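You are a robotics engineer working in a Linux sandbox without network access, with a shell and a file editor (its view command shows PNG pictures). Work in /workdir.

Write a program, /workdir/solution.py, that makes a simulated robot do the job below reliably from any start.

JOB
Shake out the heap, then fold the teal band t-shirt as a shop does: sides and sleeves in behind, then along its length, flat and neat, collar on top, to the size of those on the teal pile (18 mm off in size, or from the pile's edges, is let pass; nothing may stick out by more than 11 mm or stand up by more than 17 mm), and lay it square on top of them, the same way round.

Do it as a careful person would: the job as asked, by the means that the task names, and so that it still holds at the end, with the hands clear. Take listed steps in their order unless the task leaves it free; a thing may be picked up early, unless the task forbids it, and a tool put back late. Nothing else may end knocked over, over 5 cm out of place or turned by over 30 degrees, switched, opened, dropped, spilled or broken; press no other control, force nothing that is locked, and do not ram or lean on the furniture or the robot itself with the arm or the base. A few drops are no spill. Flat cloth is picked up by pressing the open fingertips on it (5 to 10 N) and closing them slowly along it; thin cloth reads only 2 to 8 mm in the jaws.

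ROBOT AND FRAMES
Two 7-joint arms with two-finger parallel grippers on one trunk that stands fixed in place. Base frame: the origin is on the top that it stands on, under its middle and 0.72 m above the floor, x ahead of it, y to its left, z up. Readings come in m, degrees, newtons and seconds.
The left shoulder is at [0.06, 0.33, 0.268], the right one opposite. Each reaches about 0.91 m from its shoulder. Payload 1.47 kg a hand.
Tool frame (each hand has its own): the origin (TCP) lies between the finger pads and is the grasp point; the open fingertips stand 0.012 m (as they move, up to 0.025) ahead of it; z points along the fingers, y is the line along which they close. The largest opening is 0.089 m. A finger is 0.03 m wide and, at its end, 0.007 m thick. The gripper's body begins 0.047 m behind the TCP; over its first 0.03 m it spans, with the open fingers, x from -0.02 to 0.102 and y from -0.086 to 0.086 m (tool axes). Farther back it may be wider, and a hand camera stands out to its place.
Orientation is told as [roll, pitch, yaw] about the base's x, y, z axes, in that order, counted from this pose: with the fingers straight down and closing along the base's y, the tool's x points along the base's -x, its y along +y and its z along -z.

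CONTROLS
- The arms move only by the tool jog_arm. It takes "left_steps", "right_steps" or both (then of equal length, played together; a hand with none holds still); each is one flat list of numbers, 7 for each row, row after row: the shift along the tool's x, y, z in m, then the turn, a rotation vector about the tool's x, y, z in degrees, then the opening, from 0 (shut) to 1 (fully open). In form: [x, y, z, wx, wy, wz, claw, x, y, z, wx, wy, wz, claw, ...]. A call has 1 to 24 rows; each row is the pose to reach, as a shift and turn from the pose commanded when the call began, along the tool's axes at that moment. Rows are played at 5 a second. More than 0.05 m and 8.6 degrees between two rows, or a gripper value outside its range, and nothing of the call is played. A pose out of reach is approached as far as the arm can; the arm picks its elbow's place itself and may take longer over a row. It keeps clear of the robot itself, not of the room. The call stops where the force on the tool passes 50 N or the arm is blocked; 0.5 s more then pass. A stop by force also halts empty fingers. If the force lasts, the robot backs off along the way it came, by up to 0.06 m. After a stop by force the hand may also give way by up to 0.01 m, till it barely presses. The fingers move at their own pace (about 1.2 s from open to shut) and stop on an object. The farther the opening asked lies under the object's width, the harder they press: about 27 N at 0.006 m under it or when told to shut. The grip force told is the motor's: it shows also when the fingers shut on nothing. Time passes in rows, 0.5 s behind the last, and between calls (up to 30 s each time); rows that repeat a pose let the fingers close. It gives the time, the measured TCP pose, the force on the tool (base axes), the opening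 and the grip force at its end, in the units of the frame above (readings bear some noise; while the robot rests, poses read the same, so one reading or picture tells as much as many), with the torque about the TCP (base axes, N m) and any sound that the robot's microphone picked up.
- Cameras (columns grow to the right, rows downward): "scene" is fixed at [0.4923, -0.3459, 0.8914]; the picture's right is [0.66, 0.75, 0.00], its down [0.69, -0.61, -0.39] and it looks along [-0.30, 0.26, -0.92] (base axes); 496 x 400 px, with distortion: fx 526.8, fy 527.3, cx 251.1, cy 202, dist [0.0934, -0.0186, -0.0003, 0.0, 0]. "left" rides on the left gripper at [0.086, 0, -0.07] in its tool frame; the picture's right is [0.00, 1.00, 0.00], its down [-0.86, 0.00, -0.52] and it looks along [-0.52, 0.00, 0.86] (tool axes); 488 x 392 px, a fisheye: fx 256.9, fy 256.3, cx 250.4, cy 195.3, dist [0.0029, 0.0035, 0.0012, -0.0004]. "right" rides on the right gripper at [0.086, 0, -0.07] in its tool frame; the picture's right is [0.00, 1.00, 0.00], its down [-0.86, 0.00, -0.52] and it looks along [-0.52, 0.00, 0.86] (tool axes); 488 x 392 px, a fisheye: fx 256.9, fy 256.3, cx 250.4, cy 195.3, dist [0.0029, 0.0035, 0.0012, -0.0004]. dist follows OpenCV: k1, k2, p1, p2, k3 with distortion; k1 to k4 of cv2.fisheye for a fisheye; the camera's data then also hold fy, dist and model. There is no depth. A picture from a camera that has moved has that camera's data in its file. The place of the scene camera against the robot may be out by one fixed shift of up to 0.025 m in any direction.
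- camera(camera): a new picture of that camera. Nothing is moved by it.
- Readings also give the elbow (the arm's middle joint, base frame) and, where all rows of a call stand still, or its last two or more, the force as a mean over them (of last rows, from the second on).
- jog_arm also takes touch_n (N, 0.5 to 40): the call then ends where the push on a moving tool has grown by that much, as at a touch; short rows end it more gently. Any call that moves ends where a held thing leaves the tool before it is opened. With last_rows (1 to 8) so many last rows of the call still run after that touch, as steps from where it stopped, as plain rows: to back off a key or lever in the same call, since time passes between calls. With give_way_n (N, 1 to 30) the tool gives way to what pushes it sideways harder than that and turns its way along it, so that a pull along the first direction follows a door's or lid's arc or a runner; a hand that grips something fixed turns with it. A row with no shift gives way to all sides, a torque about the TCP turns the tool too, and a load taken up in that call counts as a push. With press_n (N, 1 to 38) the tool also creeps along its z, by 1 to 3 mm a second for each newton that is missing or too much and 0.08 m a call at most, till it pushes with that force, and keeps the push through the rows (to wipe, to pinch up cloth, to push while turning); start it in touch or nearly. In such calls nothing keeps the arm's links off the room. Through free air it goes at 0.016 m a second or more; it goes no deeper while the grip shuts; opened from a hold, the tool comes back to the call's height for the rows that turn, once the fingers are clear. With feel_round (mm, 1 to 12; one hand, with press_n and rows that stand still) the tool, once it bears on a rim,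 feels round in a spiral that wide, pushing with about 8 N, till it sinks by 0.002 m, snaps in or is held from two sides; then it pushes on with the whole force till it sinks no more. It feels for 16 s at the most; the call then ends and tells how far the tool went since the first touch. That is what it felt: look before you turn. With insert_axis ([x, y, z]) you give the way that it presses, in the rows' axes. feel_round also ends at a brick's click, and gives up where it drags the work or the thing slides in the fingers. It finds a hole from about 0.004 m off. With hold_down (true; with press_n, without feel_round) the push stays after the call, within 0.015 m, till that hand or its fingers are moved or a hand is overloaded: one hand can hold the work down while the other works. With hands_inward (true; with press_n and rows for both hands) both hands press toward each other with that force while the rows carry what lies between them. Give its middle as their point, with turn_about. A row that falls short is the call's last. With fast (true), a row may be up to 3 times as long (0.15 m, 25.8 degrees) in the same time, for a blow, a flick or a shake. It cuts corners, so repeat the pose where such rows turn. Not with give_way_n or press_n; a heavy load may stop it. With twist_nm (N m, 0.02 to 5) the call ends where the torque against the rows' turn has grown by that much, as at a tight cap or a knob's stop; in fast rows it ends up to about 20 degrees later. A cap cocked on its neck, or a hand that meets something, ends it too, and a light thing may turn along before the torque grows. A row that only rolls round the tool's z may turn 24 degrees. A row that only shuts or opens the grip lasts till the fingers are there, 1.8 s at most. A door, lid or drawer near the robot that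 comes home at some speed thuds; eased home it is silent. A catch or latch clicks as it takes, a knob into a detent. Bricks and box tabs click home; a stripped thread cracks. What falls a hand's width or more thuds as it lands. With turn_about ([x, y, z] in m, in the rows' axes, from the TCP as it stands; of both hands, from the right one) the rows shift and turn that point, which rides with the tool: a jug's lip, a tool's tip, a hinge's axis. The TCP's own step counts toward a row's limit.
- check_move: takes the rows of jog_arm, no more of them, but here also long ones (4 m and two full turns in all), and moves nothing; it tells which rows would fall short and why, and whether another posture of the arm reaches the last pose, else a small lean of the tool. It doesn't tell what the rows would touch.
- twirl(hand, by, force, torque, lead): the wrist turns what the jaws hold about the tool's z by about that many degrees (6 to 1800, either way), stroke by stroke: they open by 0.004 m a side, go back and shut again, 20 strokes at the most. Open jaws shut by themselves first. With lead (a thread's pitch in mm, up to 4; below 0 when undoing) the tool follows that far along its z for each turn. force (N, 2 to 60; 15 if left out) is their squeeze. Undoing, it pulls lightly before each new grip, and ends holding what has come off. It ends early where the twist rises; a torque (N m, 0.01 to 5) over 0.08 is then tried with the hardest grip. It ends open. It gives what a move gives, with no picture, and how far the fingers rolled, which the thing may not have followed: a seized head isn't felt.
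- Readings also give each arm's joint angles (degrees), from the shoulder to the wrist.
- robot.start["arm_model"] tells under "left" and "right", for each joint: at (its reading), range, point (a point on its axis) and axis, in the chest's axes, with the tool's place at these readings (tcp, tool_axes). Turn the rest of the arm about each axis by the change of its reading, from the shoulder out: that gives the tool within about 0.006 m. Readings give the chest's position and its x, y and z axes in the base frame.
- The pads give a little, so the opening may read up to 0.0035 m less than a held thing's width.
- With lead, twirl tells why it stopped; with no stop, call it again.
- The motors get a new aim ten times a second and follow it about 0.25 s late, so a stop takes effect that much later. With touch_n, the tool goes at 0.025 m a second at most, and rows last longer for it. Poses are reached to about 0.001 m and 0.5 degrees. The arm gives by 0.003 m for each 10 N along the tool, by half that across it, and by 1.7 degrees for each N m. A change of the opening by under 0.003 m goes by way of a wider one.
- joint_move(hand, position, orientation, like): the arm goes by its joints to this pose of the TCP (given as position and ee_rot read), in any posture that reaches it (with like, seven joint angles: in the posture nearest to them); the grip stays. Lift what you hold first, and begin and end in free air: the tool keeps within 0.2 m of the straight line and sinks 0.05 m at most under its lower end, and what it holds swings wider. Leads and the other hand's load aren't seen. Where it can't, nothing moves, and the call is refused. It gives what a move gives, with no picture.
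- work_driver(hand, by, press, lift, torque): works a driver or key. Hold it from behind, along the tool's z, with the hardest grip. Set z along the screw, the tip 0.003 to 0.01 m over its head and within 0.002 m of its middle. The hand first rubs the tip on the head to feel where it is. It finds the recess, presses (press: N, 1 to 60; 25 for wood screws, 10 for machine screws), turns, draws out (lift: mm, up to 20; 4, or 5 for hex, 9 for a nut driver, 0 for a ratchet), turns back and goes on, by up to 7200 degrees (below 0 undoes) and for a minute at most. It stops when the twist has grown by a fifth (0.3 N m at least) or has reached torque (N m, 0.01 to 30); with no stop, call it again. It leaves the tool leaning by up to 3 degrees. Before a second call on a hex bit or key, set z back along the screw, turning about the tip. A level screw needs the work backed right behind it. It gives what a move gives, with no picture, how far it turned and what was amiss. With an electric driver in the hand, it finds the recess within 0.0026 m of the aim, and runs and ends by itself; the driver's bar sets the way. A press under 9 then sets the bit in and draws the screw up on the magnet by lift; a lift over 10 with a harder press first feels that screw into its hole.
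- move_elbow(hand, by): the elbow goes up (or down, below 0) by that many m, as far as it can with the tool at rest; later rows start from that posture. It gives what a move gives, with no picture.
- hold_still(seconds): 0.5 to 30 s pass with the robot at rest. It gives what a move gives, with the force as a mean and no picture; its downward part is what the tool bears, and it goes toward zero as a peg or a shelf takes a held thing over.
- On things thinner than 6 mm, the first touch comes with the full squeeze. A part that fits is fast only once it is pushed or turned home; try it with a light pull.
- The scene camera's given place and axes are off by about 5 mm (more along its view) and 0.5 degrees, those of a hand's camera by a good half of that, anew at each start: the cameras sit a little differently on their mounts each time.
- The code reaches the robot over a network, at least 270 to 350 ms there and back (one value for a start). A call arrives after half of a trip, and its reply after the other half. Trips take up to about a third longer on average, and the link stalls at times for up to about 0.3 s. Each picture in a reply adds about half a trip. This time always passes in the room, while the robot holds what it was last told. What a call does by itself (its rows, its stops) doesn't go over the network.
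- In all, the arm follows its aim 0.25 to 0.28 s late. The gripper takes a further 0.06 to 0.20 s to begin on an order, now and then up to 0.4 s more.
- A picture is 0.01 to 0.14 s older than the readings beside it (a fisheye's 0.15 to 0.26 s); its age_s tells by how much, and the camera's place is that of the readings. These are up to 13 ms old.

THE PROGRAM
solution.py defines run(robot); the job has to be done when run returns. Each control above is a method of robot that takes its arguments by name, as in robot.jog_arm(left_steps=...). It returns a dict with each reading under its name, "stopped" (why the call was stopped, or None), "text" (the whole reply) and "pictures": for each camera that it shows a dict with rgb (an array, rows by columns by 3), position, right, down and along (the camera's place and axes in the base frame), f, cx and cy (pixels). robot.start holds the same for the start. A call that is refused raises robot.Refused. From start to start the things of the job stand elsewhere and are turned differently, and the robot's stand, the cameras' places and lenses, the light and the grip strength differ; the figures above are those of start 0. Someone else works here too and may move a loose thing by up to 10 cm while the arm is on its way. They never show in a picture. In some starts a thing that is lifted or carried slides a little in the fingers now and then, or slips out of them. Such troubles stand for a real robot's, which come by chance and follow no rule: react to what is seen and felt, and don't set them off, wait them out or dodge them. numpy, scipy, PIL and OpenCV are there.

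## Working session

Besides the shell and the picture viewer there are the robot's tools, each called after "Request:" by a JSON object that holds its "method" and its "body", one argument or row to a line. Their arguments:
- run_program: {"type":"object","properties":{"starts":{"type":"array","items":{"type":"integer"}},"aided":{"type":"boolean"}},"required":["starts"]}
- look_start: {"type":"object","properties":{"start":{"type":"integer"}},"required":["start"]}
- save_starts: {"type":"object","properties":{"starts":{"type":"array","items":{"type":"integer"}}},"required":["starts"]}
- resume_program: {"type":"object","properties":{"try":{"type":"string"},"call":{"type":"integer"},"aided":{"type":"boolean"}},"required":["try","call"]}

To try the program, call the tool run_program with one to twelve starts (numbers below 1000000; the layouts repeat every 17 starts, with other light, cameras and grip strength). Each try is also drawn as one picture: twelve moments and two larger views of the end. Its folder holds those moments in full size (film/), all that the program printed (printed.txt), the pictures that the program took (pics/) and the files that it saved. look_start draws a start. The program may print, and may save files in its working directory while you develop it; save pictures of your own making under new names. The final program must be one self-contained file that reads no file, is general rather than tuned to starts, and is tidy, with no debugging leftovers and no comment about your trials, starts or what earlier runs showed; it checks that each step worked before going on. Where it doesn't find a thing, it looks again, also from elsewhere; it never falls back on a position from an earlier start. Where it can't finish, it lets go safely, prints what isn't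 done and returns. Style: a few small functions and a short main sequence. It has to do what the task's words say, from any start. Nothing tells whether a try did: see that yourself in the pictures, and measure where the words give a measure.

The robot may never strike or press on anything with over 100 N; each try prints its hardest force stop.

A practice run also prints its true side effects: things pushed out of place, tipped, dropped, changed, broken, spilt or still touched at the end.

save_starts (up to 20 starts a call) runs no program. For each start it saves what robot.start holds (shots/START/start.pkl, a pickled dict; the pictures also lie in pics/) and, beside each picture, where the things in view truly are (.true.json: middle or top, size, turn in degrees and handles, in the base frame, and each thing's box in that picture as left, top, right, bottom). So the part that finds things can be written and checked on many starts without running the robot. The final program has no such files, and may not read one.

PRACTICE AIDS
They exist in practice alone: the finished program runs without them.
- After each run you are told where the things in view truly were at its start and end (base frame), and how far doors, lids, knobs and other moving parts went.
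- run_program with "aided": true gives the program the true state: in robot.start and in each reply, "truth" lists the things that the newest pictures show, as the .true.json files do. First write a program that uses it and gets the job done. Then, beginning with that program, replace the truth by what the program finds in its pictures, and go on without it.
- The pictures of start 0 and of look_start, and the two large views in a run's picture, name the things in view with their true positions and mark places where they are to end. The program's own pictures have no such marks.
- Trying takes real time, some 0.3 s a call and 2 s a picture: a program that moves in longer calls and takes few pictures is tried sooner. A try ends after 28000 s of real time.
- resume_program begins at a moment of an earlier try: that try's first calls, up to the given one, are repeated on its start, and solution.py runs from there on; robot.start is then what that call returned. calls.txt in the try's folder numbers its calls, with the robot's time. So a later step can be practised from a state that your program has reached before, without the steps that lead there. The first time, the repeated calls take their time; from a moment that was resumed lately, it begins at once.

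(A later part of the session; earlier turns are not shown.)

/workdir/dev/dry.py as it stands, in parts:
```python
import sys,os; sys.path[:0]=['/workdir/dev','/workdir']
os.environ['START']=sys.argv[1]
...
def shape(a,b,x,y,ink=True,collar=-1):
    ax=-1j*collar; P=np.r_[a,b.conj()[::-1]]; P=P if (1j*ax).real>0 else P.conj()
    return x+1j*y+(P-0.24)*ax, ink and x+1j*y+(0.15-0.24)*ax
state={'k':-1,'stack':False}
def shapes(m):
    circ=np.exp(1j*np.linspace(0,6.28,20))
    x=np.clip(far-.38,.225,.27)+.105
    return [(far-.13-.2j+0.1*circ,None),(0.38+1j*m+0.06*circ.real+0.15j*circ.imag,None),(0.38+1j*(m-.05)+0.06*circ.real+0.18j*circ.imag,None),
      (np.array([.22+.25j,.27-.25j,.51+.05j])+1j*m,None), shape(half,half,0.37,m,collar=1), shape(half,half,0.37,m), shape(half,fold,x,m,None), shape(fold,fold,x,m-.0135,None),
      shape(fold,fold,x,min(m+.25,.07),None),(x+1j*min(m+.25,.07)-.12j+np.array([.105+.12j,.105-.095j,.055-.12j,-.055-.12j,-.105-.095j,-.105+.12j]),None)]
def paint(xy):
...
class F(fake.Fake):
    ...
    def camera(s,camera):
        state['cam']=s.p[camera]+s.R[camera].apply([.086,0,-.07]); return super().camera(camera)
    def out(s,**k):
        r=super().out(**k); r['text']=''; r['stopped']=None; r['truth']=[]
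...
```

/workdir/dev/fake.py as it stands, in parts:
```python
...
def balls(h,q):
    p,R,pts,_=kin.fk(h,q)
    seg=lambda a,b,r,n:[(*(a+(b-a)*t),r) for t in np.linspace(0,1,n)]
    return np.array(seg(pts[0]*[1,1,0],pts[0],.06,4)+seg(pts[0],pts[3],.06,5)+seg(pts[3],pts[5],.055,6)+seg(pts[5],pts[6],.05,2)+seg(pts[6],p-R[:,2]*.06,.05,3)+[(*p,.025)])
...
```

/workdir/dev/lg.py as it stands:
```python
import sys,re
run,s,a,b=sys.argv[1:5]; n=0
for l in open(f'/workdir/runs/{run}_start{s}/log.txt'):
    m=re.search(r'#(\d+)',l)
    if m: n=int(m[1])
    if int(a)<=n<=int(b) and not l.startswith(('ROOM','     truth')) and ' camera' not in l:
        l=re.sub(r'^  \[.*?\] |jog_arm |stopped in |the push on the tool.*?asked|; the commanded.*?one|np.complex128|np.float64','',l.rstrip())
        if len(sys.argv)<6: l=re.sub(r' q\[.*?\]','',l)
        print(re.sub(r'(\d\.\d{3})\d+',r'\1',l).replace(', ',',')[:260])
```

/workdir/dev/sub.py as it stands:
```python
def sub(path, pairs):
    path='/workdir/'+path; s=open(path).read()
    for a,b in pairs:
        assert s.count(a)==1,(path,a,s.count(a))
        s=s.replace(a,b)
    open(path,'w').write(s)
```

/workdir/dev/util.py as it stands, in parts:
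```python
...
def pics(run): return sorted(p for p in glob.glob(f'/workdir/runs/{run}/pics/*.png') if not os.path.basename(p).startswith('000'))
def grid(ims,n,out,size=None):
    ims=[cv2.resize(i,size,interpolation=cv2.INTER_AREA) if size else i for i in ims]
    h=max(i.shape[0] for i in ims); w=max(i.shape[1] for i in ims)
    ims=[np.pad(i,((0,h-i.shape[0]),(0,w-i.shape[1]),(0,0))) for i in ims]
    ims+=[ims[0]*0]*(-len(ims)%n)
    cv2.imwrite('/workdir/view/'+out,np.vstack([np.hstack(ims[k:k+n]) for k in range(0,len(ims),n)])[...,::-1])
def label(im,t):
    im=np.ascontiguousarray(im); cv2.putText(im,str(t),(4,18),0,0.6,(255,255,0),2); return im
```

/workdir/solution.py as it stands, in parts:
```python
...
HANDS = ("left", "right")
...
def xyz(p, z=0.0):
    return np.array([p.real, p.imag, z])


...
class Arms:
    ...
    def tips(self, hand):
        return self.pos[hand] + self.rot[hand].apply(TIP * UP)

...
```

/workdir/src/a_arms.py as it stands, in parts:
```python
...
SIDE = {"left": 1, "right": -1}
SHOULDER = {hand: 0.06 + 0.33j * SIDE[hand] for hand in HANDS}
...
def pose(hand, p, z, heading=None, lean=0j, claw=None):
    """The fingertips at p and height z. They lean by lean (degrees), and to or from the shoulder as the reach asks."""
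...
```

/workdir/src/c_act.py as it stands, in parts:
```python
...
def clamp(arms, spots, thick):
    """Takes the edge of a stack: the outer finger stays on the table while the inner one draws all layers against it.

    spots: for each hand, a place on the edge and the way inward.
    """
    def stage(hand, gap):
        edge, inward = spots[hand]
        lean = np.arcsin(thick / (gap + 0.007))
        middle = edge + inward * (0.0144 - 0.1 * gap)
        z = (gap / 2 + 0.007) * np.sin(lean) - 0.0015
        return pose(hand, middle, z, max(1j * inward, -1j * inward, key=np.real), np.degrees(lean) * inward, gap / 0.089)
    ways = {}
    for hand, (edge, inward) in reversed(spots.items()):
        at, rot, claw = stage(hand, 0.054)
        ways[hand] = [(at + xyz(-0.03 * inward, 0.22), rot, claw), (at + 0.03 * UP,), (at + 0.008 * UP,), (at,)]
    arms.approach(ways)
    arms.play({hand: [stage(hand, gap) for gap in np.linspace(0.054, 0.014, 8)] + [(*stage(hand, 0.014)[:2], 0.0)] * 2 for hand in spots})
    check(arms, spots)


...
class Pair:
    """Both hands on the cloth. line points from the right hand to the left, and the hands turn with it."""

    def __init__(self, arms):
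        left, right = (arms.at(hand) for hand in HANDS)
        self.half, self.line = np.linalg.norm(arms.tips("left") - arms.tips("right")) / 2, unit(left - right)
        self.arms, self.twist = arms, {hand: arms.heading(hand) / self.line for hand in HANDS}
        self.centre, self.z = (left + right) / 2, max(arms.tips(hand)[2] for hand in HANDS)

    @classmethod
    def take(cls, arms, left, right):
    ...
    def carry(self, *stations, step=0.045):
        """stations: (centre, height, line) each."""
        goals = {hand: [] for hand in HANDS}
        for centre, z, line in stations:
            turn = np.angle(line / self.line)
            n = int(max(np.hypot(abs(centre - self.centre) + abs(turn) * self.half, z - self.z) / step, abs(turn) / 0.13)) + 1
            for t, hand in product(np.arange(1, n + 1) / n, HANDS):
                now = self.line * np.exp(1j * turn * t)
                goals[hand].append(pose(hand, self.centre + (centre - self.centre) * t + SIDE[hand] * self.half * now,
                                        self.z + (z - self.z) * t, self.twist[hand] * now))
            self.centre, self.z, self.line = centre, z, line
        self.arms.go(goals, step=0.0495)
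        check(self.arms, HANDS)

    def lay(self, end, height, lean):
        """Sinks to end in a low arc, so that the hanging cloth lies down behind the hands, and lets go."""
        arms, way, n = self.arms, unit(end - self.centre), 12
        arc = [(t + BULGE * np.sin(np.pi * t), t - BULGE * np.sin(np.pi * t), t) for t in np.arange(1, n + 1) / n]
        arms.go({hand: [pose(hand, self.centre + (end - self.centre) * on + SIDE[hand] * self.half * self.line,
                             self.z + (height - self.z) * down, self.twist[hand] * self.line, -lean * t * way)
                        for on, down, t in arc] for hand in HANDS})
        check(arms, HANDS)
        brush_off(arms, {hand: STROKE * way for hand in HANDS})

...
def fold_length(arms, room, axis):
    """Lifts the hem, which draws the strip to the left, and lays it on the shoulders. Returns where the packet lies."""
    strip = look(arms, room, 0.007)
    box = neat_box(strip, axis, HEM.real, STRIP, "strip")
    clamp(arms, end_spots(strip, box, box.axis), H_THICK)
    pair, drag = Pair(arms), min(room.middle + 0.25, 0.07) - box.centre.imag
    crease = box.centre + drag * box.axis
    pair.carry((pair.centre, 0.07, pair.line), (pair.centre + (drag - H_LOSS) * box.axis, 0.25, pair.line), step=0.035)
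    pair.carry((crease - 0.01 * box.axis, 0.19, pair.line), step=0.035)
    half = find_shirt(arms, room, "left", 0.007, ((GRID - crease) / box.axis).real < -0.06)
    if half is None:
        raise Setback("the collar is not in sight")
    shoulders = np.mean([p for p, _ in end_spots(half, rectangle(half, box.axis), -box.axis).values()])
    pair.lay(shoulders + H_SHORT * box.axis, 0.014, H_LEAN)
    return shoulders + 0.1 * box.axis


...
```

```bash
cd /workdir; python - <<'EOF'
import sys; sys.path.insert(0,'/workdir/dev')
from sub import sub
sub('src/c_act.py',[("min(room.middle + 0.25, 0.07)","min(room.middle + 0.25, 0.06)"),("xyz(-0.03 * inward, 0.22)","xyz(0.05 * inward, 0.14)")])
sub('dev/dry.py',[("shape(fold,fold,x,min(m+.25,.07),None),(x+1j*min(m+.25,.07)","shape(fold,fold,x,min(m+.25,.06),None),(x+1j*min(m+.25,.06)"),
("        state['cam']=s.p[camera]","        if camera!='scene': state['cam']=s.p[camera]"),("; return super().camera(camera)","\n        return super().camera(camera)")])
EOF
export OMP_NUM_THREADS=1 OPENBLAS_NUM_THREADS=1; sh dev/build.sh; cat dev/zz_exp.py >> solution.py; EXP=1 python dev/dry.py 6 | tail -20;  EXP=1 python dev/dry.py 7 | tail -20
```

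```text
STRIP beyond 0.0037 fill 1.002 call 2 t 2
  !! arms close call 3 row 2 0.042 [0.45 0.13 0.09] [0.27 0.13 0.09]
  !! arms close call 4 row 0 0.04 [0.45 0.14 0.02] [0.27 0.14 0.02]
  !! arms close call 5 row 0 0.044 [0.45 0.14 0.06] [0.27 0.14 0.06]
  !! arms close call 5 row 7 0.03 [0.45 0.12 0.27] [0.27 0.12 0.27]
  !! arms close call 6 row 0 0.037 [0.45 0.1  0.25] [0.27 0.1  0.25]
PACKET beyond 0.0000 fill 0.988 call 10 t 19
PAT call 20 t 44
STACK beyond 0.0002 fill 1.012 call 24 t 59
DONE call 24 t 59
time 59.0
STRIP beyond 0.0034 fill 1.000 call 2 t 2
  !! arms close call 3 row 2 0.044 [0.46 0.09 0.09] [0.29 0.09 0.09]
  !! arms close call 4 row 0 0.042 [0.46 0.11 0.02] [0.29 0.11 0.02]
  !! arms close call 5 row 4 0.044 [0.46 0.11 0.18] [0.29 0.11 0.18]
  !! arms close call 5 row 6 0.034 [0.46 0.12 0.24] [0.29 0.12 0.24]
  !! arms close call 6 row 0 0.035 [0.46 0.1  0.25] [0.29 0.1  0.25]
PACKET beyond 0.0000 fill 0.990 call 10 t 19
PAT call 20 t 44
STACK beyond 0.0003 fill 1.013 call 24 t 59
DONE call 24 t 59
time 59.400000000000006
```

```bash
cd /workdir; cat > /tmp/g.py <<'EOF'
import sys; sys.path[:0]=['/workdir/dev','/workdir']
import numpy as np, kin, fake, solution as S
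def q_of(h,goal):
    out=complex(*goal[0][:2])-S.SHOULDER[h]
    az,tw=(S.SIDE[h]*np.angle([out,complex(*goal[1].apply([1,0,0])[:2])/out],deg=True)).tolist()
    return kin.ik(h,goal[0],goal[1],np.array([-az,0,0,90,0,70,tw],float))[0]
for x in (0.237,0.28):
  for y,z in ((0.115,0.25),(0.16,0.0)):
    for ll,lr in ((0,0),(15j,15j),(0,15j),(-10j,10j),(-15j,-15j),(0,8),(-8,0)):
        q={'left':q_of('left',S.pose('left',x+.176+1j*y,z,1,ll)),'right':q_of('right',S.pose('right',x+1j*y,z,1,lr))}
        a,b=fake.balls('left',q['left']),fake.balls('right',q['right'])
        d=np.linalg.norm(a[:,None,:3]-b[None,:,:3],axis=2)-a[:,None,3]-b[None,:,3]
        print(x,y,z,ll,lr,round(d.min(),3),np.unravel_index(d.argmin(),d.shape))
EOF
python /tmp/g.py
```

```text
0.237 0.115 0.25 0 0 0.035 (np.int64(13), np.int64(16))
0.237 0.115 0.25 15j 15j 0.042 (np.int64(13), np.int64(16))
0.237 0.115 0.25 0 15j 0.068 (np.int64(13), np.int64(16))
0.237 0.115 0.25 (-0-10j) 10j 0.071 (np.int64(14), np.int64(16))
0.237 0.115 0.25 (-0-15j) (-0-15j) 0.028 (np.int64(13), np.int64(16))
0.237 0.115 0.25 0 8 0.047 (np.int64(13), np.int64(16))
0.237 0.115 0.25 -8 0 0.052 (np.int64(13), np.int64(16))
0.237 0.16 0.0 0 0 0.044 (np.int64(14), np.int64(16))
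0.237 0.16 0.0 15j 15j 0.063 (np.int64(14), np.int64(16))
0.237 0.16 0.0 0 15j 0.063 (np.int64(14), np.int64(16))
0.237 0.16 0.0 (-0-10j) 10j 0.054 (np.int64(14), np.int64(16))
0.237 0.16 0.0 (-0-15j) (-0-15j) 0.008 (np.int64(13), np.int64(14))
0.237 0.16 0.0 0 8 0.063 (np.int64(14), np.int64(16))
0.237 0.16 0.0 -8 0 0.072 (np.int64(13), np.int64(14))
0.28 0.115 0.25 0 0 0.03 (np.int64(13), np.int64(16))
0.28 0.115 0.25 15j 15j 0.037 (np.int64(13), np.int64(16))
0.28 0.115 0.25 0 15j 0.062 (np.int64(13), np.int64(16))
0.28 0.115 0.25 (-0-10j) 10j 0.066 (np.int64(13), np.int64(16))
0.28 0.115 0.25 (-0-15j) (-0-15j) 0.023 (np.int64(13), np.int64(14))
0.28 0.115 0.25 0 8 0.042 (np.int64(13), np.int64(16))
0.28 0.115 0.25 -8 0 0.047 (np.int64(12), np.int64(16))
0.28 0.16 0.0 0 0 0.042 (np.int64(14), np.int64(16))
0.28 0.16 0.0 15j 15j 0.059 (np.int64(14), np.int64(16))
0.28 0.16 0.0 0 15j 0.061 (np.int64(14), np.int64(16))
0.28 0.16 0.0 (-0-10j) 10j 0.055 (np.int64(14), np.int64(16))
0.28 0.16 0.0 (-0-15j) (-0-15j) 0.009 (np.int64(13), np.int64(14))
0.28 0.16 0.0 0 8 0.061 (np.int64(14), np.int64(16))
0.28 0.16 0.0 -8 0 0.07 (np.int64(13), np.int64(14))
```

```bash
cd /workdir; python - <<'EOF'
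import sys; sys.path.insert(0,'/workdir/dev')
from sub import sub
sub('src/c_act.py',[("    def __init__(self, arms):\n        left, right","    def __init__(self, arms, leans=(0j, 0j)):\n        left, right"),
("        self.centre, self.z = (left + right) / 2, max(arms.tips(hand)[2] for hand in HANDS)\n","        self.centre, self.z = (left + right) / 2, max(arms.tips(hand)[2] for hand in HANDS)\n        self.lean = dict(zip(HANDS, leans))\n"),
("self.z + (z - self.z) * t, self.twist[hand] * now))","self.z + (z - self.z) * t, self.twist[hand] * now, self.lean[hand]))"),
("self.twist[hand] * self.line, -lean * t * way)","self.twist[hand] * self.line, self.lean[hand] * (1 - t) - lean * t * way)"),
("pair, drag = Pair(arms), min(","pair, drag = Pair(arms, (0j, 15 * box.axis)), min(")])
EOF
export OMP_NUM_THREADS=1 OPENBLAS_NUM_THREADS=1; sh dev/build.sh; cat dev/zz_exp.py >> solution.py; EXP=1 python dev/dry.py 6 | tail -20
```

```text
STRIP beyond 0.0037 fill 1.002 call 2 t 2
  !! arms close call 3 row 2 0.042 [0.45 0.13 0.09] [0.27 0.13 0.09]
  !! arms close call 4 row 0 0.04 [0.45 0.14 0.02] [0.27 0.14 0.02]
  !! arms close call 5 row 0 0.041 [0.45 0.14 0.04] [0.27 0.14 0.04]
PACKET beyond 0.0000 fill 0.988 call 10 t 19
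PAT call 20 t 44
STACK beyond 0.0002 fill 1.012 call 24 t 59
DONE call 24 t 59
time 59.400000000000006
```

Request:
{"method": "resume_program", "body": {
  "try": "023_start58",
  "call": 102,
  "aided": true
}}

```text
start 58: the program ran to its end; ended at 423 s after 64 calls; force stops 0; side effects: none; picture: runs/027_start58/film.png
truly, at the start (base frame, m): teal band t-shirt middle [0.576, -0.214, 0.035], its own corners (two of the hem, then the upper outer ends) [[0.497, -0.199, 0.002], [0.575, -0.191, 0.001], [0.579, -0.314, 0.001], [0.526, -0.134, 0.003]], the middle of its top edge [0.661, -0.279, 0.002], 17% lying open; folded teal t-shirt middle [0.455, 0.291, 0.031], turned 80.0 degrees; folded teal t-shirt middle [0.457, 0.294, 0.01], turned 78.0 degrees
truly, at the end (base frame, m): teal band t-shirt middle [0.488, 0.279, 0.056], its own corners (two of the hem, then the upper outer ends) [[0.373, 0.268, 0.048], [0.387, 0.336, 0.053], [0.464, 0.24, 0.049], [0.504, 0.322, 0.07]], the middle of its top edge [0.39, 0.311, 0.051], 24% lying open; folded teal t-shirt middle [0.454, 0.291, 0.031], turned 80.0 degrees; folded teal t-shirt middle [0.457, 0.294, 0.01], turned 78.0 degrees
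```

```bash
cd /workdir; python dev/lg.py 027 58 0 99 | grep -v "^$"; ls runs/027_start58/pics | head -80; cat dev/util.py
```

```text
t=313.6 #1 5   L [0.334,0.126,0.295] F[-0.9,-0.1,-0.5] w89.0 R [0.281,-0.264,0.294] F[0.6,0.2,-0.6] w88.8
t=315.9 #2 joint_move    L [0.295,0.329,0.424] F[0.3,-0.3,-0.7] w89.0
t=320.1 #3 joint_move    R [0.364,-0.172,0.504] F[0.2,0.4,0.1] w88.8
t=321.1 #4 1   L [0.295,0.329,0.424] F[1.0,-0.5,0.8] w89.0 R [0.364,-0.171,0.503] F[-0.4,-0.7,0.7] w88.8
STRIP {'centre': (0.326-0.111j),'axis': (-0.139+0.990j),'length': 0.479,'width': 0.197} beyond 0.006 fill 0.987 False [198,199,198,197,196,194,192]
  spots [(0.378+0.138j),(0.203+0.118j)]
t=324.9 #6 joint_move    R [0.211,0.060,0.165] F[-0.1,-0.2,0.4] w88.8
t=327.0 #7 joint_move    L [0.386,0.080,0.165] F[0.3,0.3,0.1] w89.0
t=329.3 #8 6   L [0.38,0.129,0.024] F[-0.7,1.1,1.3] w54.0 R [0.205,0.110,0.025] F[-1.1,0.3,2.1] w53.9
t=333.7 #9 10   L [0.381,0.128,0.027] F[-1.7,0.8,6.9] w3.4 R [0.206,0.110,0.027] F[-0.5,0.2,5.9] w3.8
t=337.6 #12 10   L [0.379,0.138,0.273] F[0.1,0.3,-1.2] w3.4 R [0.205,0.110,0.272] F[0.4,-0.4,-0.6] w3.6
t=340.9 #15 3   L [0.390,0.059,0.213] F[0.1,0.7,-0.1] w3.4 R [0.217,0.033,0.213] F[-0.4,-0.3,-0.7] w3.6
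  spots [(0.409-0.154j),(0.234-0.173j)]
t=346.1 #19 12   L [0.405,-0.127,0.038] F[-0.4,-0.3,0.8] w2.7 R [0.232,-0.144,0.038] F[0.3,0.6,1.9] w3.6
t=349.6 #22 5   L [0.425,-0.135,0.098] F[0.5,0.4,-0.6] w36.1 R [0.213,-0.159,0.098] F[0.4,-0.4,0.2] w35.7
t=352.6 #25 5   L [0.424,-0.127,0.296] F[0.9,0.0,-0.4] w36.1 R [0.210,-0.152,0.294] F[0.4,-0.2,0.3] w35.7
t=355.9 #26 joint_move    L [0.295,0.329,0.424] F[0.0,0.7,0.2] w36.1
t=358.2 #27 joint_move    R [0.283,-0.090,0.354] F[0.7,-0.1,-0.6] w35.7
t=359.8 #28 1   L [0.295,0.330,0.424] F[0.2,-0.1,0.3] w88.7 R [0.284,-0.091,0.354] F[-0.7,-0.3,0.5] w88.5
PACKET {'centre': (0.310-0.057j),'axis': (-0.095+0.995j),'length': 0.245,'width': 0.203} beyond 0.000 fill 0.975 False [196,205,204,204,203,201,199]
t=362.6 #30 3   L [0.418,0.294,0.422] F[0.2,0.1,0.2] w88.7
  pile {'centre': (0.460+0.291j),'axis': (0.986-0.165j),'length': 0.239,'width': 0.21,'print': (0.013-0.003j)}
  spots [(0.407-0.154j),(0.232-0.170j)]
t=364.9 #32 joint_move    R [0.229,-0.112,0.166] F[-0.1,-0.4,-0.1] w88.5
t=367.2 #33 joint_move    L [0.400,-0.098,0.166] F[-1.0,0.7,0.0] w88.7
t=369.6 #34 6   L [0.408,-0.147,0.027] F[1.7,0.4,1.7] w53.9 R [0.233,-0.161,0.029] F[-1.2,-0.3,4.7] w54.2
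t=373.5 #35 10   L [0.408,-0.149,0.03] F[-1.5,0.7,6.5] w7.2 R [0.236,-0.161,0.031] F[-1.0,-2.4,10.9] w7.9
t=378.2 #38 10   L [0.394,-0.003,0.254] F[-0.4,0.8,-0.1] w5.9 R [0.219,-0.017,0.255] F[-0.1,0.0,-1.6] w5.2
t=384.1 #41 19   L [0.580,0.361,0.303] F[-0.8,0.6,-0.6] w5.9 R [0.544,0.183,0.303] F[0.0,1.1,0.0] w5.2
t=386.7 #44 3   L [0.579,0.360,0.235] F[-0.1,0.4,0.1] w5.9 R [0.545,0.184,0.235] F[-1.3,-0.2,-0.8] w5.2
t=391.6 #47 12   L [0.410,0.388,0.078] F[0.8,-0.8,1.4] w5.3 R [0.379,0.215,0.079] F[1.2,-0.8,3.1] w5.2
t=395.1 #50 5   L [0.401,0.411,0.137] F[1.0,-0.7,0.3] w35.1 R [0.363,0.197,0.137] F[-0.4,0.0,-0.6] w35.3
t=399.5 #53 8   L [0.409,0.410,0.293] F[-0.6,-0.5,0.1] w35.1 R [0.360,-0.108,0.292] F[-0.6,0.0,0.2] w35.3
t=402.6 #54 11   L [0.426,0.296,0.344] F[0.5,0.1,-1.0] w88.6
PAT
t=408.7 #56 24   L [0.502,0.286,0.120] F[-0.2,0.4,0.0] w39.8
t=414.8 #57 22   L [0.421,0.227,0.119] F[-0.5,0.1,-0.5] w39.8
t=417.3 #58 8   L [0.437,0.358,0.343] F[-1.1,-1.0,-0.3] w88.8
t=420.4 #60 4   L [0.417,0.233,0.344] F[0.0,-0.2,1.0] w88.8
STACK {'centre': (0.476+0.281j),'axis': (0.981-0.190j),'length': 0.208,'width': 0.213} beyond 0.002 fill 0.970 (0.013+0.004j) [200,207,211,214,216,212,205]
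SETBACK the shirt on the pile is not neat
SETBACK the shirt does not lie square on the pile
140_right.json
140_right.png
146_scene.json
146_scene.png
147_left.json
147_left.png
149_scene.json
149_scene.png
150_left.json
150_left.png
152_scene.json
152_scene.png
153_left.json
153_left.png
154_left.json
154_left.png
156_scene.json
156_scene.png
157_left.json
157_left.png
159_scene.json
159_scene.png
160_left.json
160_left.png
165_right.json
165_right.png
167_left.json
167_left.png
173_scene.json
173_scene.png
174_left.json
174_left.png
176_scene.json
176_scene.png
177_left.json
177_left.png
179_scene.json
179_scene.png
180_left.json
180_left.png
182_scene.json
182_scene.png
183_left.json
183_left.png
185_scene.json
185_scene.png
186_left.json
186_left.png
188_scene.json
188_scene.png
189_left.json
189_left.png
192_left.json
192_left.png
197_left.json
197_left.png
199_left.json
199_left.png
200_scene.json
200_scene.png
201_left.json
201_left.png
202_right.json
202_right.png
import json,glob,os,sys,cv2,numpy as np
def load(p):
    d=json.load(open(p[:-4]+'.json'))
    d={k:(np.array(v) if isinstance(v,list) else v) for k,v in d.items()}
    d['rgb']=cv2.imread(p)[...,::-1].copy(); return d
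def pics(run): return sorted(p for p in glob.glob(f'/workdir/runs/{run}/pics/*.png') if not os.path.basename(p).startswith('000'))
def grid(ims,n,out,size=None):
    ims=[cv2.resize(i,size,interpolation=cv2.INTER_AREA) if size else i for i in ims]
    h=max(i.shape[0] for i in ims); w=max(i.shape[1] for i in ims)
    ims=[np.pad(i,((0,h-i.shape[0]),(0,w-i.shape[1]),(0,0))) for i in ims]
    ims+=[ims[0]*0]*(-len(ims)%n)
    cv2.imwrite('/workdir/view/'+out,np.vstack([np.hstack(ims[k:k+n]) for k in range(0,len(ims),n)])[...,::-1])
def label(im,t):
    im=np.ascontiguousarray(im); cv2.putText(im,str(t),(4,18),0,0.6,(255,255,0),2); return im
```

```bash
cd /workdir; cat > dev/seq.py <<'EOF'
import sys; sys.path[:0]=['/workdir/dev']
from util import *
run,a,b=sys.argv[1],int(sys.argv[2]),int(sys.argv[3]); n=int(os.environ.get('N',4)); ims=[]
for p in pics(run):
    k=int(os.path.basename(p)[:3])
    if a<=k<=b and os.environ.get('CAM','') in os.path.basename(p):
        im=(255*(cv2.imread(p)[...,::-1]/255.)**0.7).astype('u1'); ims.append(label(im,os.path.basename(p)[:-4]))
grid(ims,n,'a.png')
EOF
python dev/seq.py 027_start58 146 165; cp view/a.png view/b.png; python dev/seq.py 027_start58 173 199
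```

```text
(no output)
```

View /workdir/view/b.png

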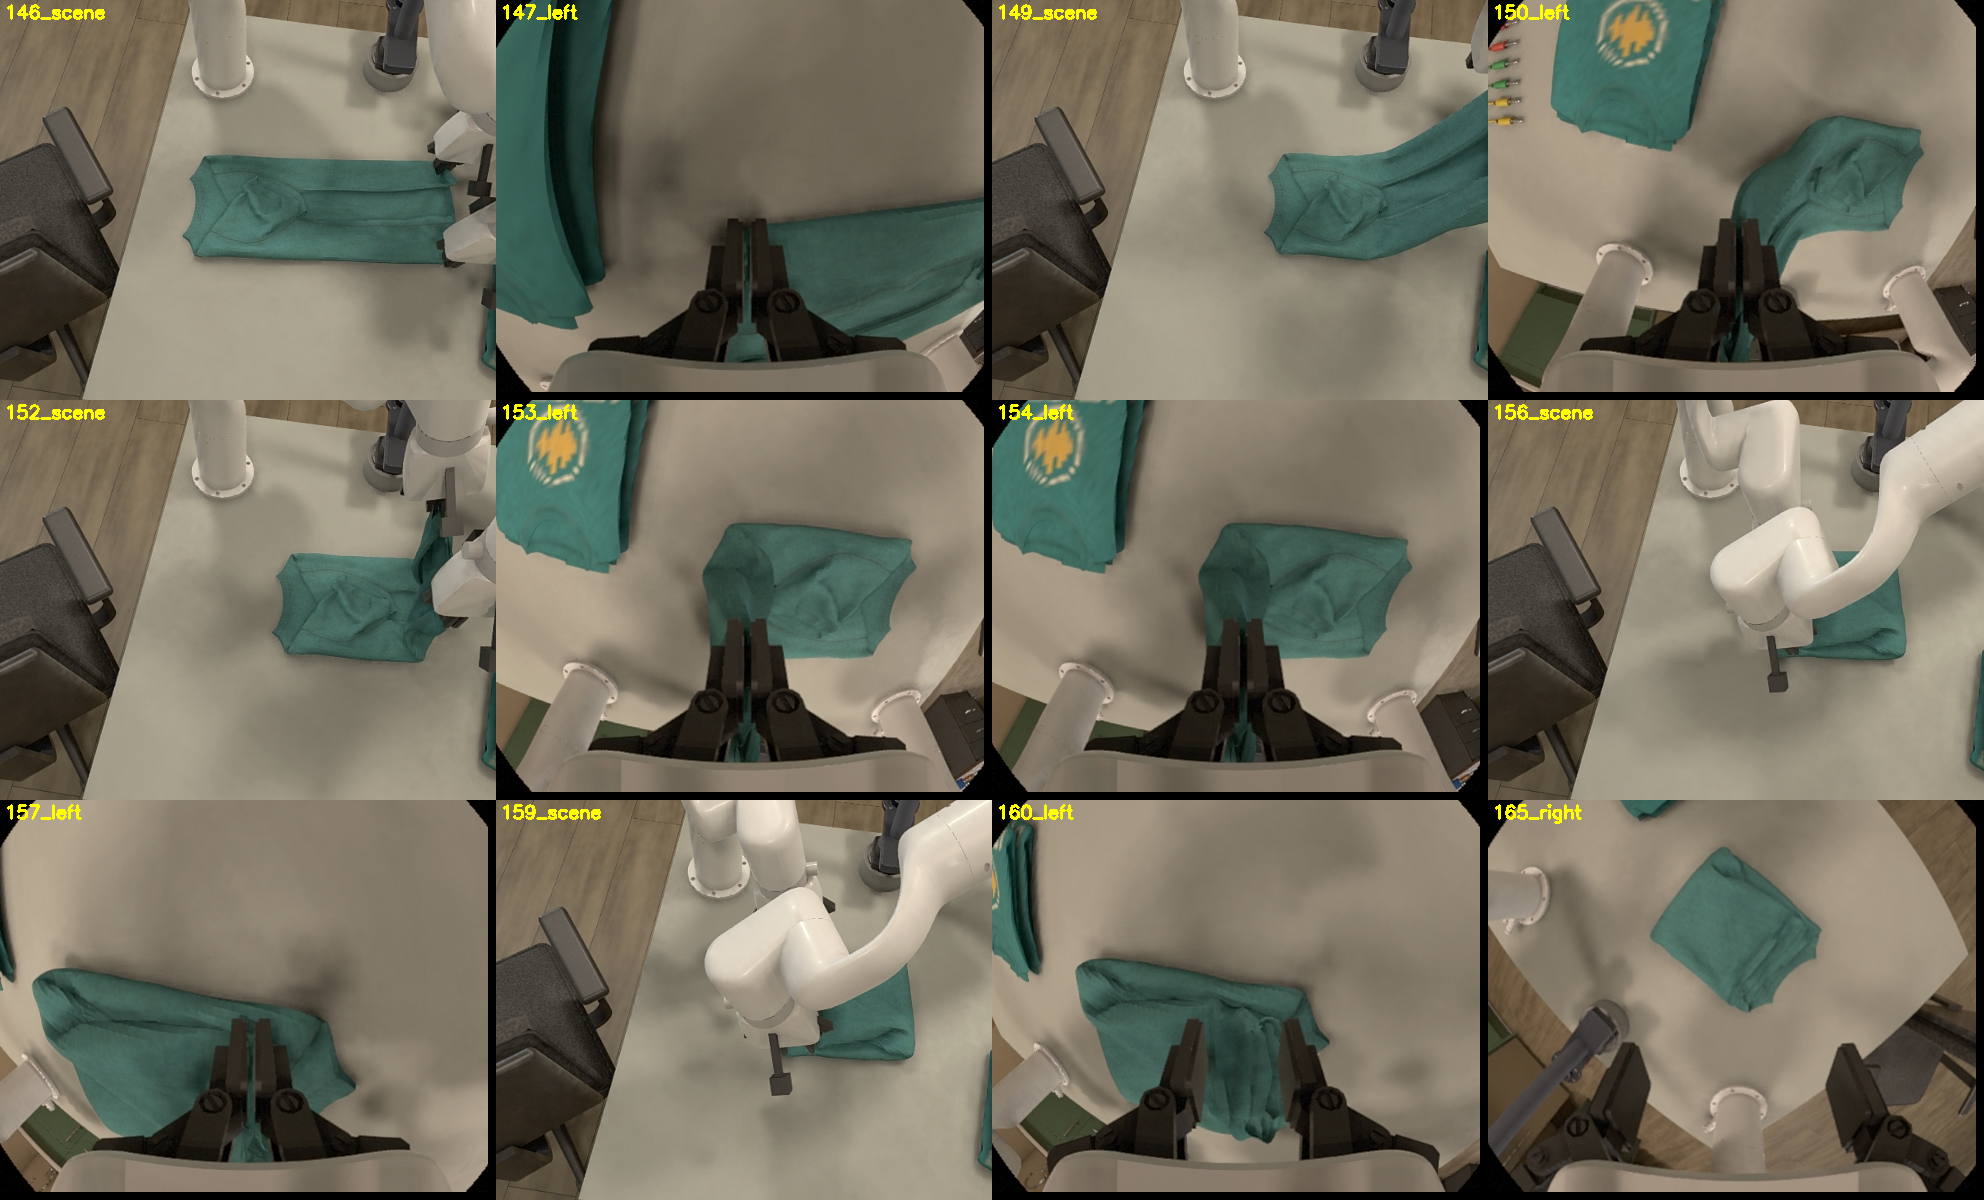

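View /workdir/view/a.png

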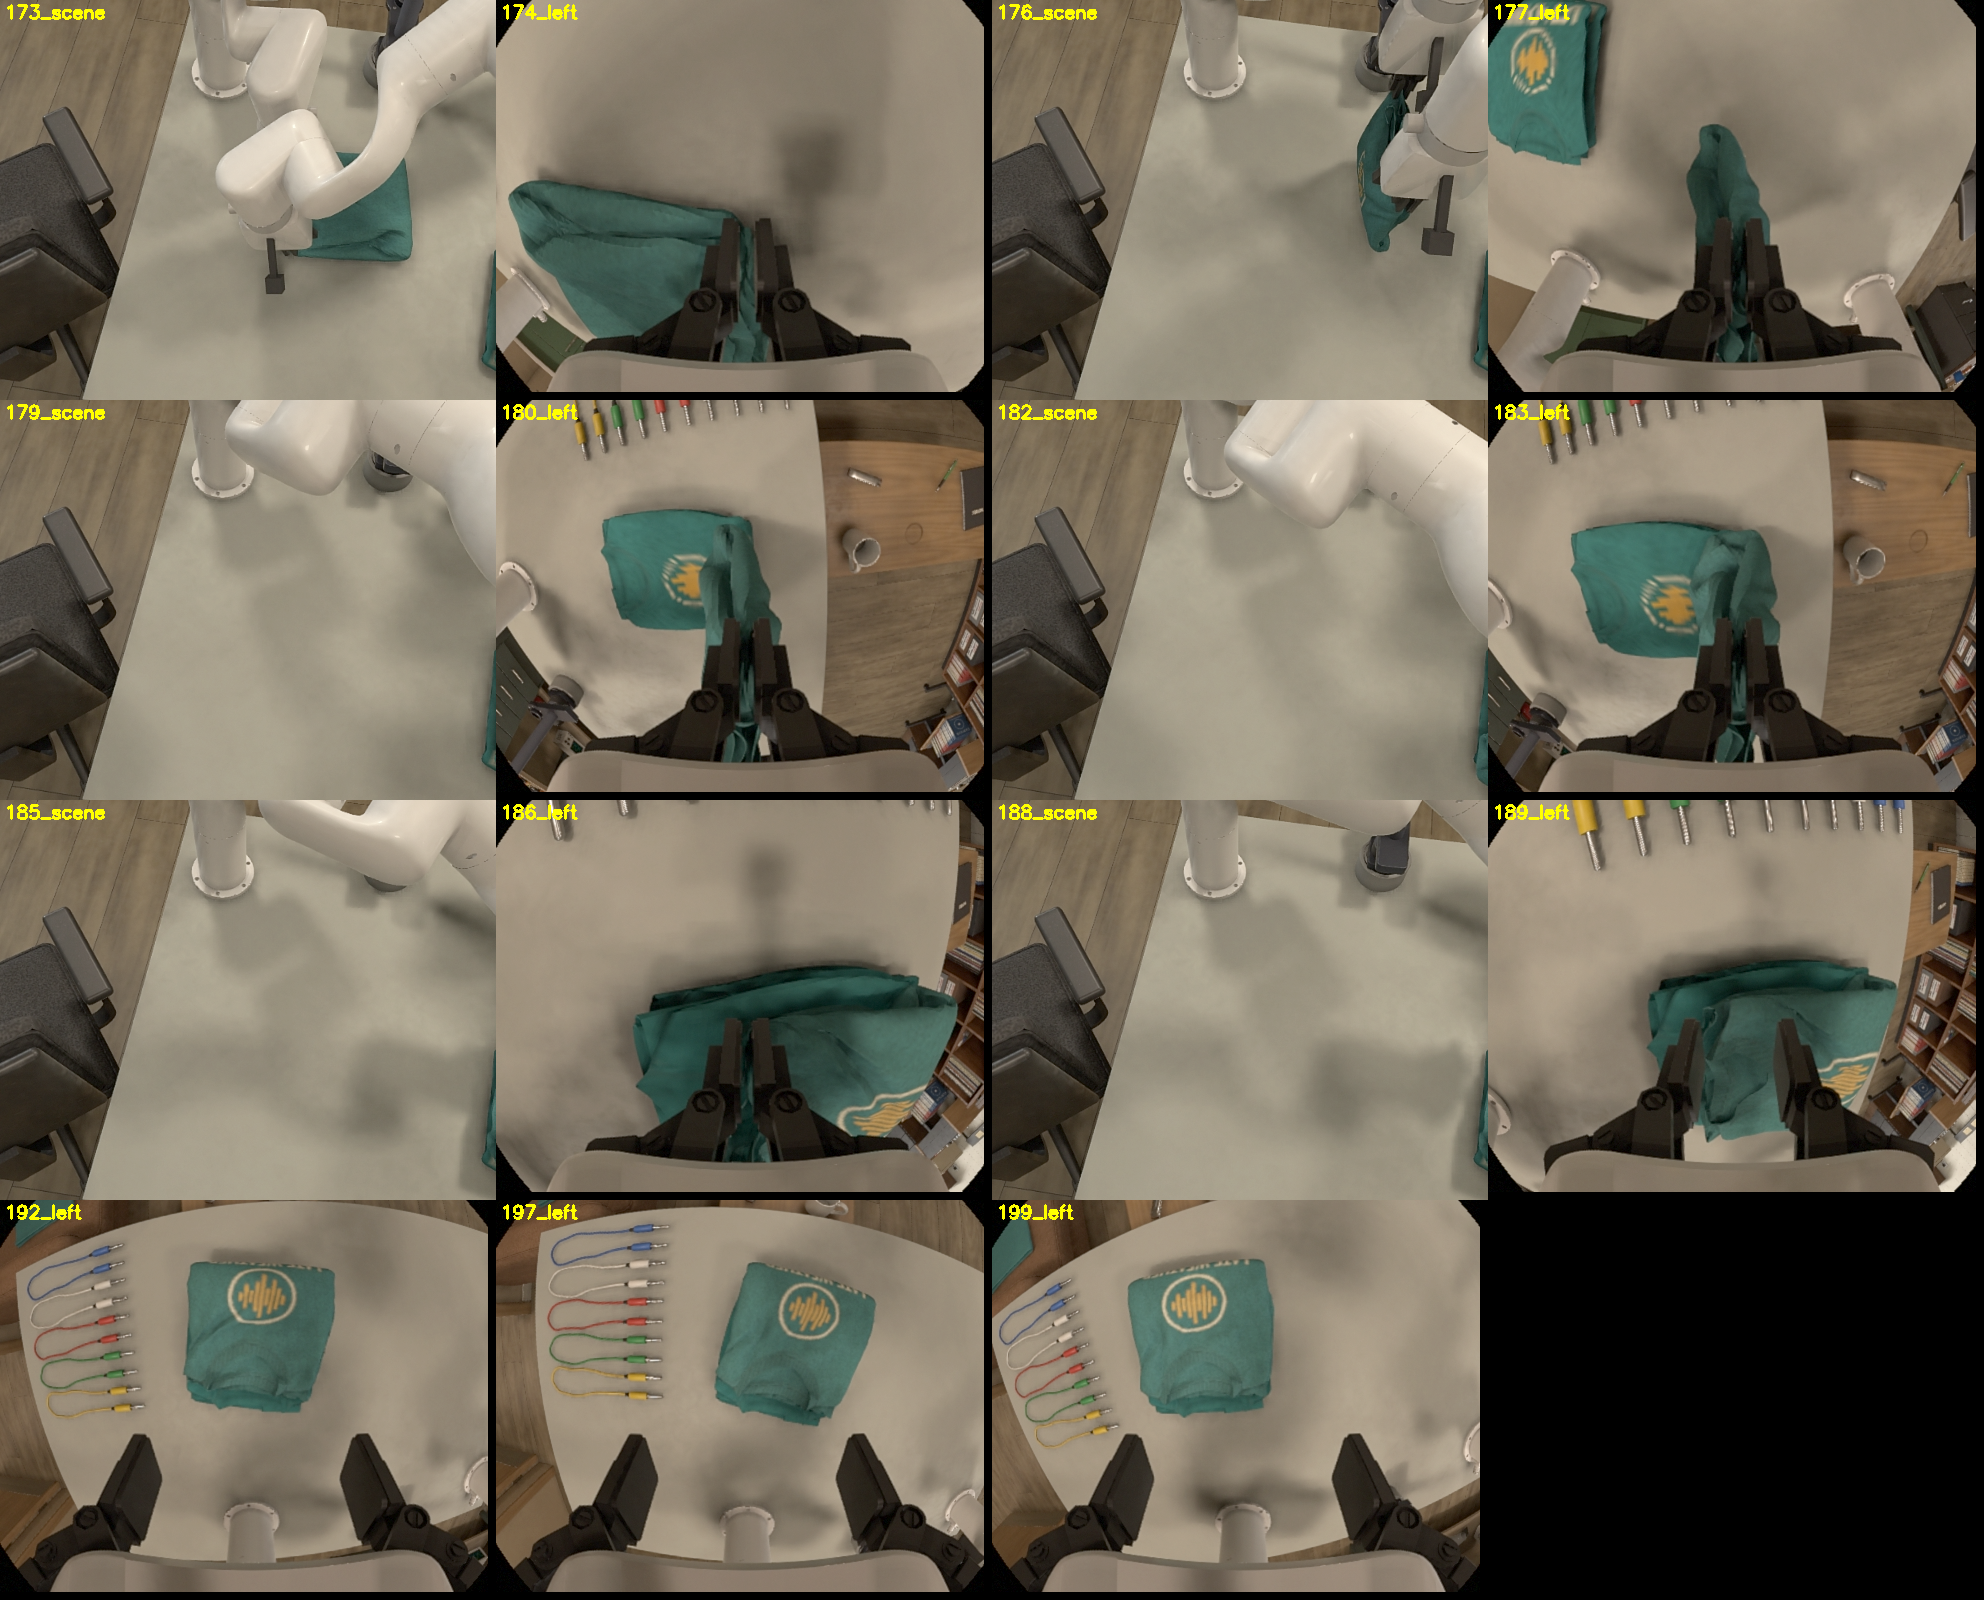

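```bash
cd /workdir; cat > dev/crop.py <<'EOF'
import sys; sys.path[:0]=['/workdir/dev']
from util import *
ims=[]
for a in sys.argv[2:]:
    k,x,y,w=map(int,a.split(','))
    p=[p for p in pics(sys.argv[1]) if int(os.path.basename(p)[:3])==k][0]
    im=cv2.imread(p)[...,::-1][max(y-w,0):y+w,max(x-w,0):x+w].astype(float)
    im=(255*np.clip(im/np.percentile(im,97),0,1)**0.9).astype('u1')
    ims.append(label(cv2.resize(im,(640,640),interpolation=cv2.INTER_CUBIC),k))
grid(ims,3,'a.png')
EOF
python dev/crop.py 027_start58 160,240,255,100 165,245,130,95 174,235,280,100 186,240,270,120 189,250,250,100 192,260,140,90
```

```text
(no output)
```

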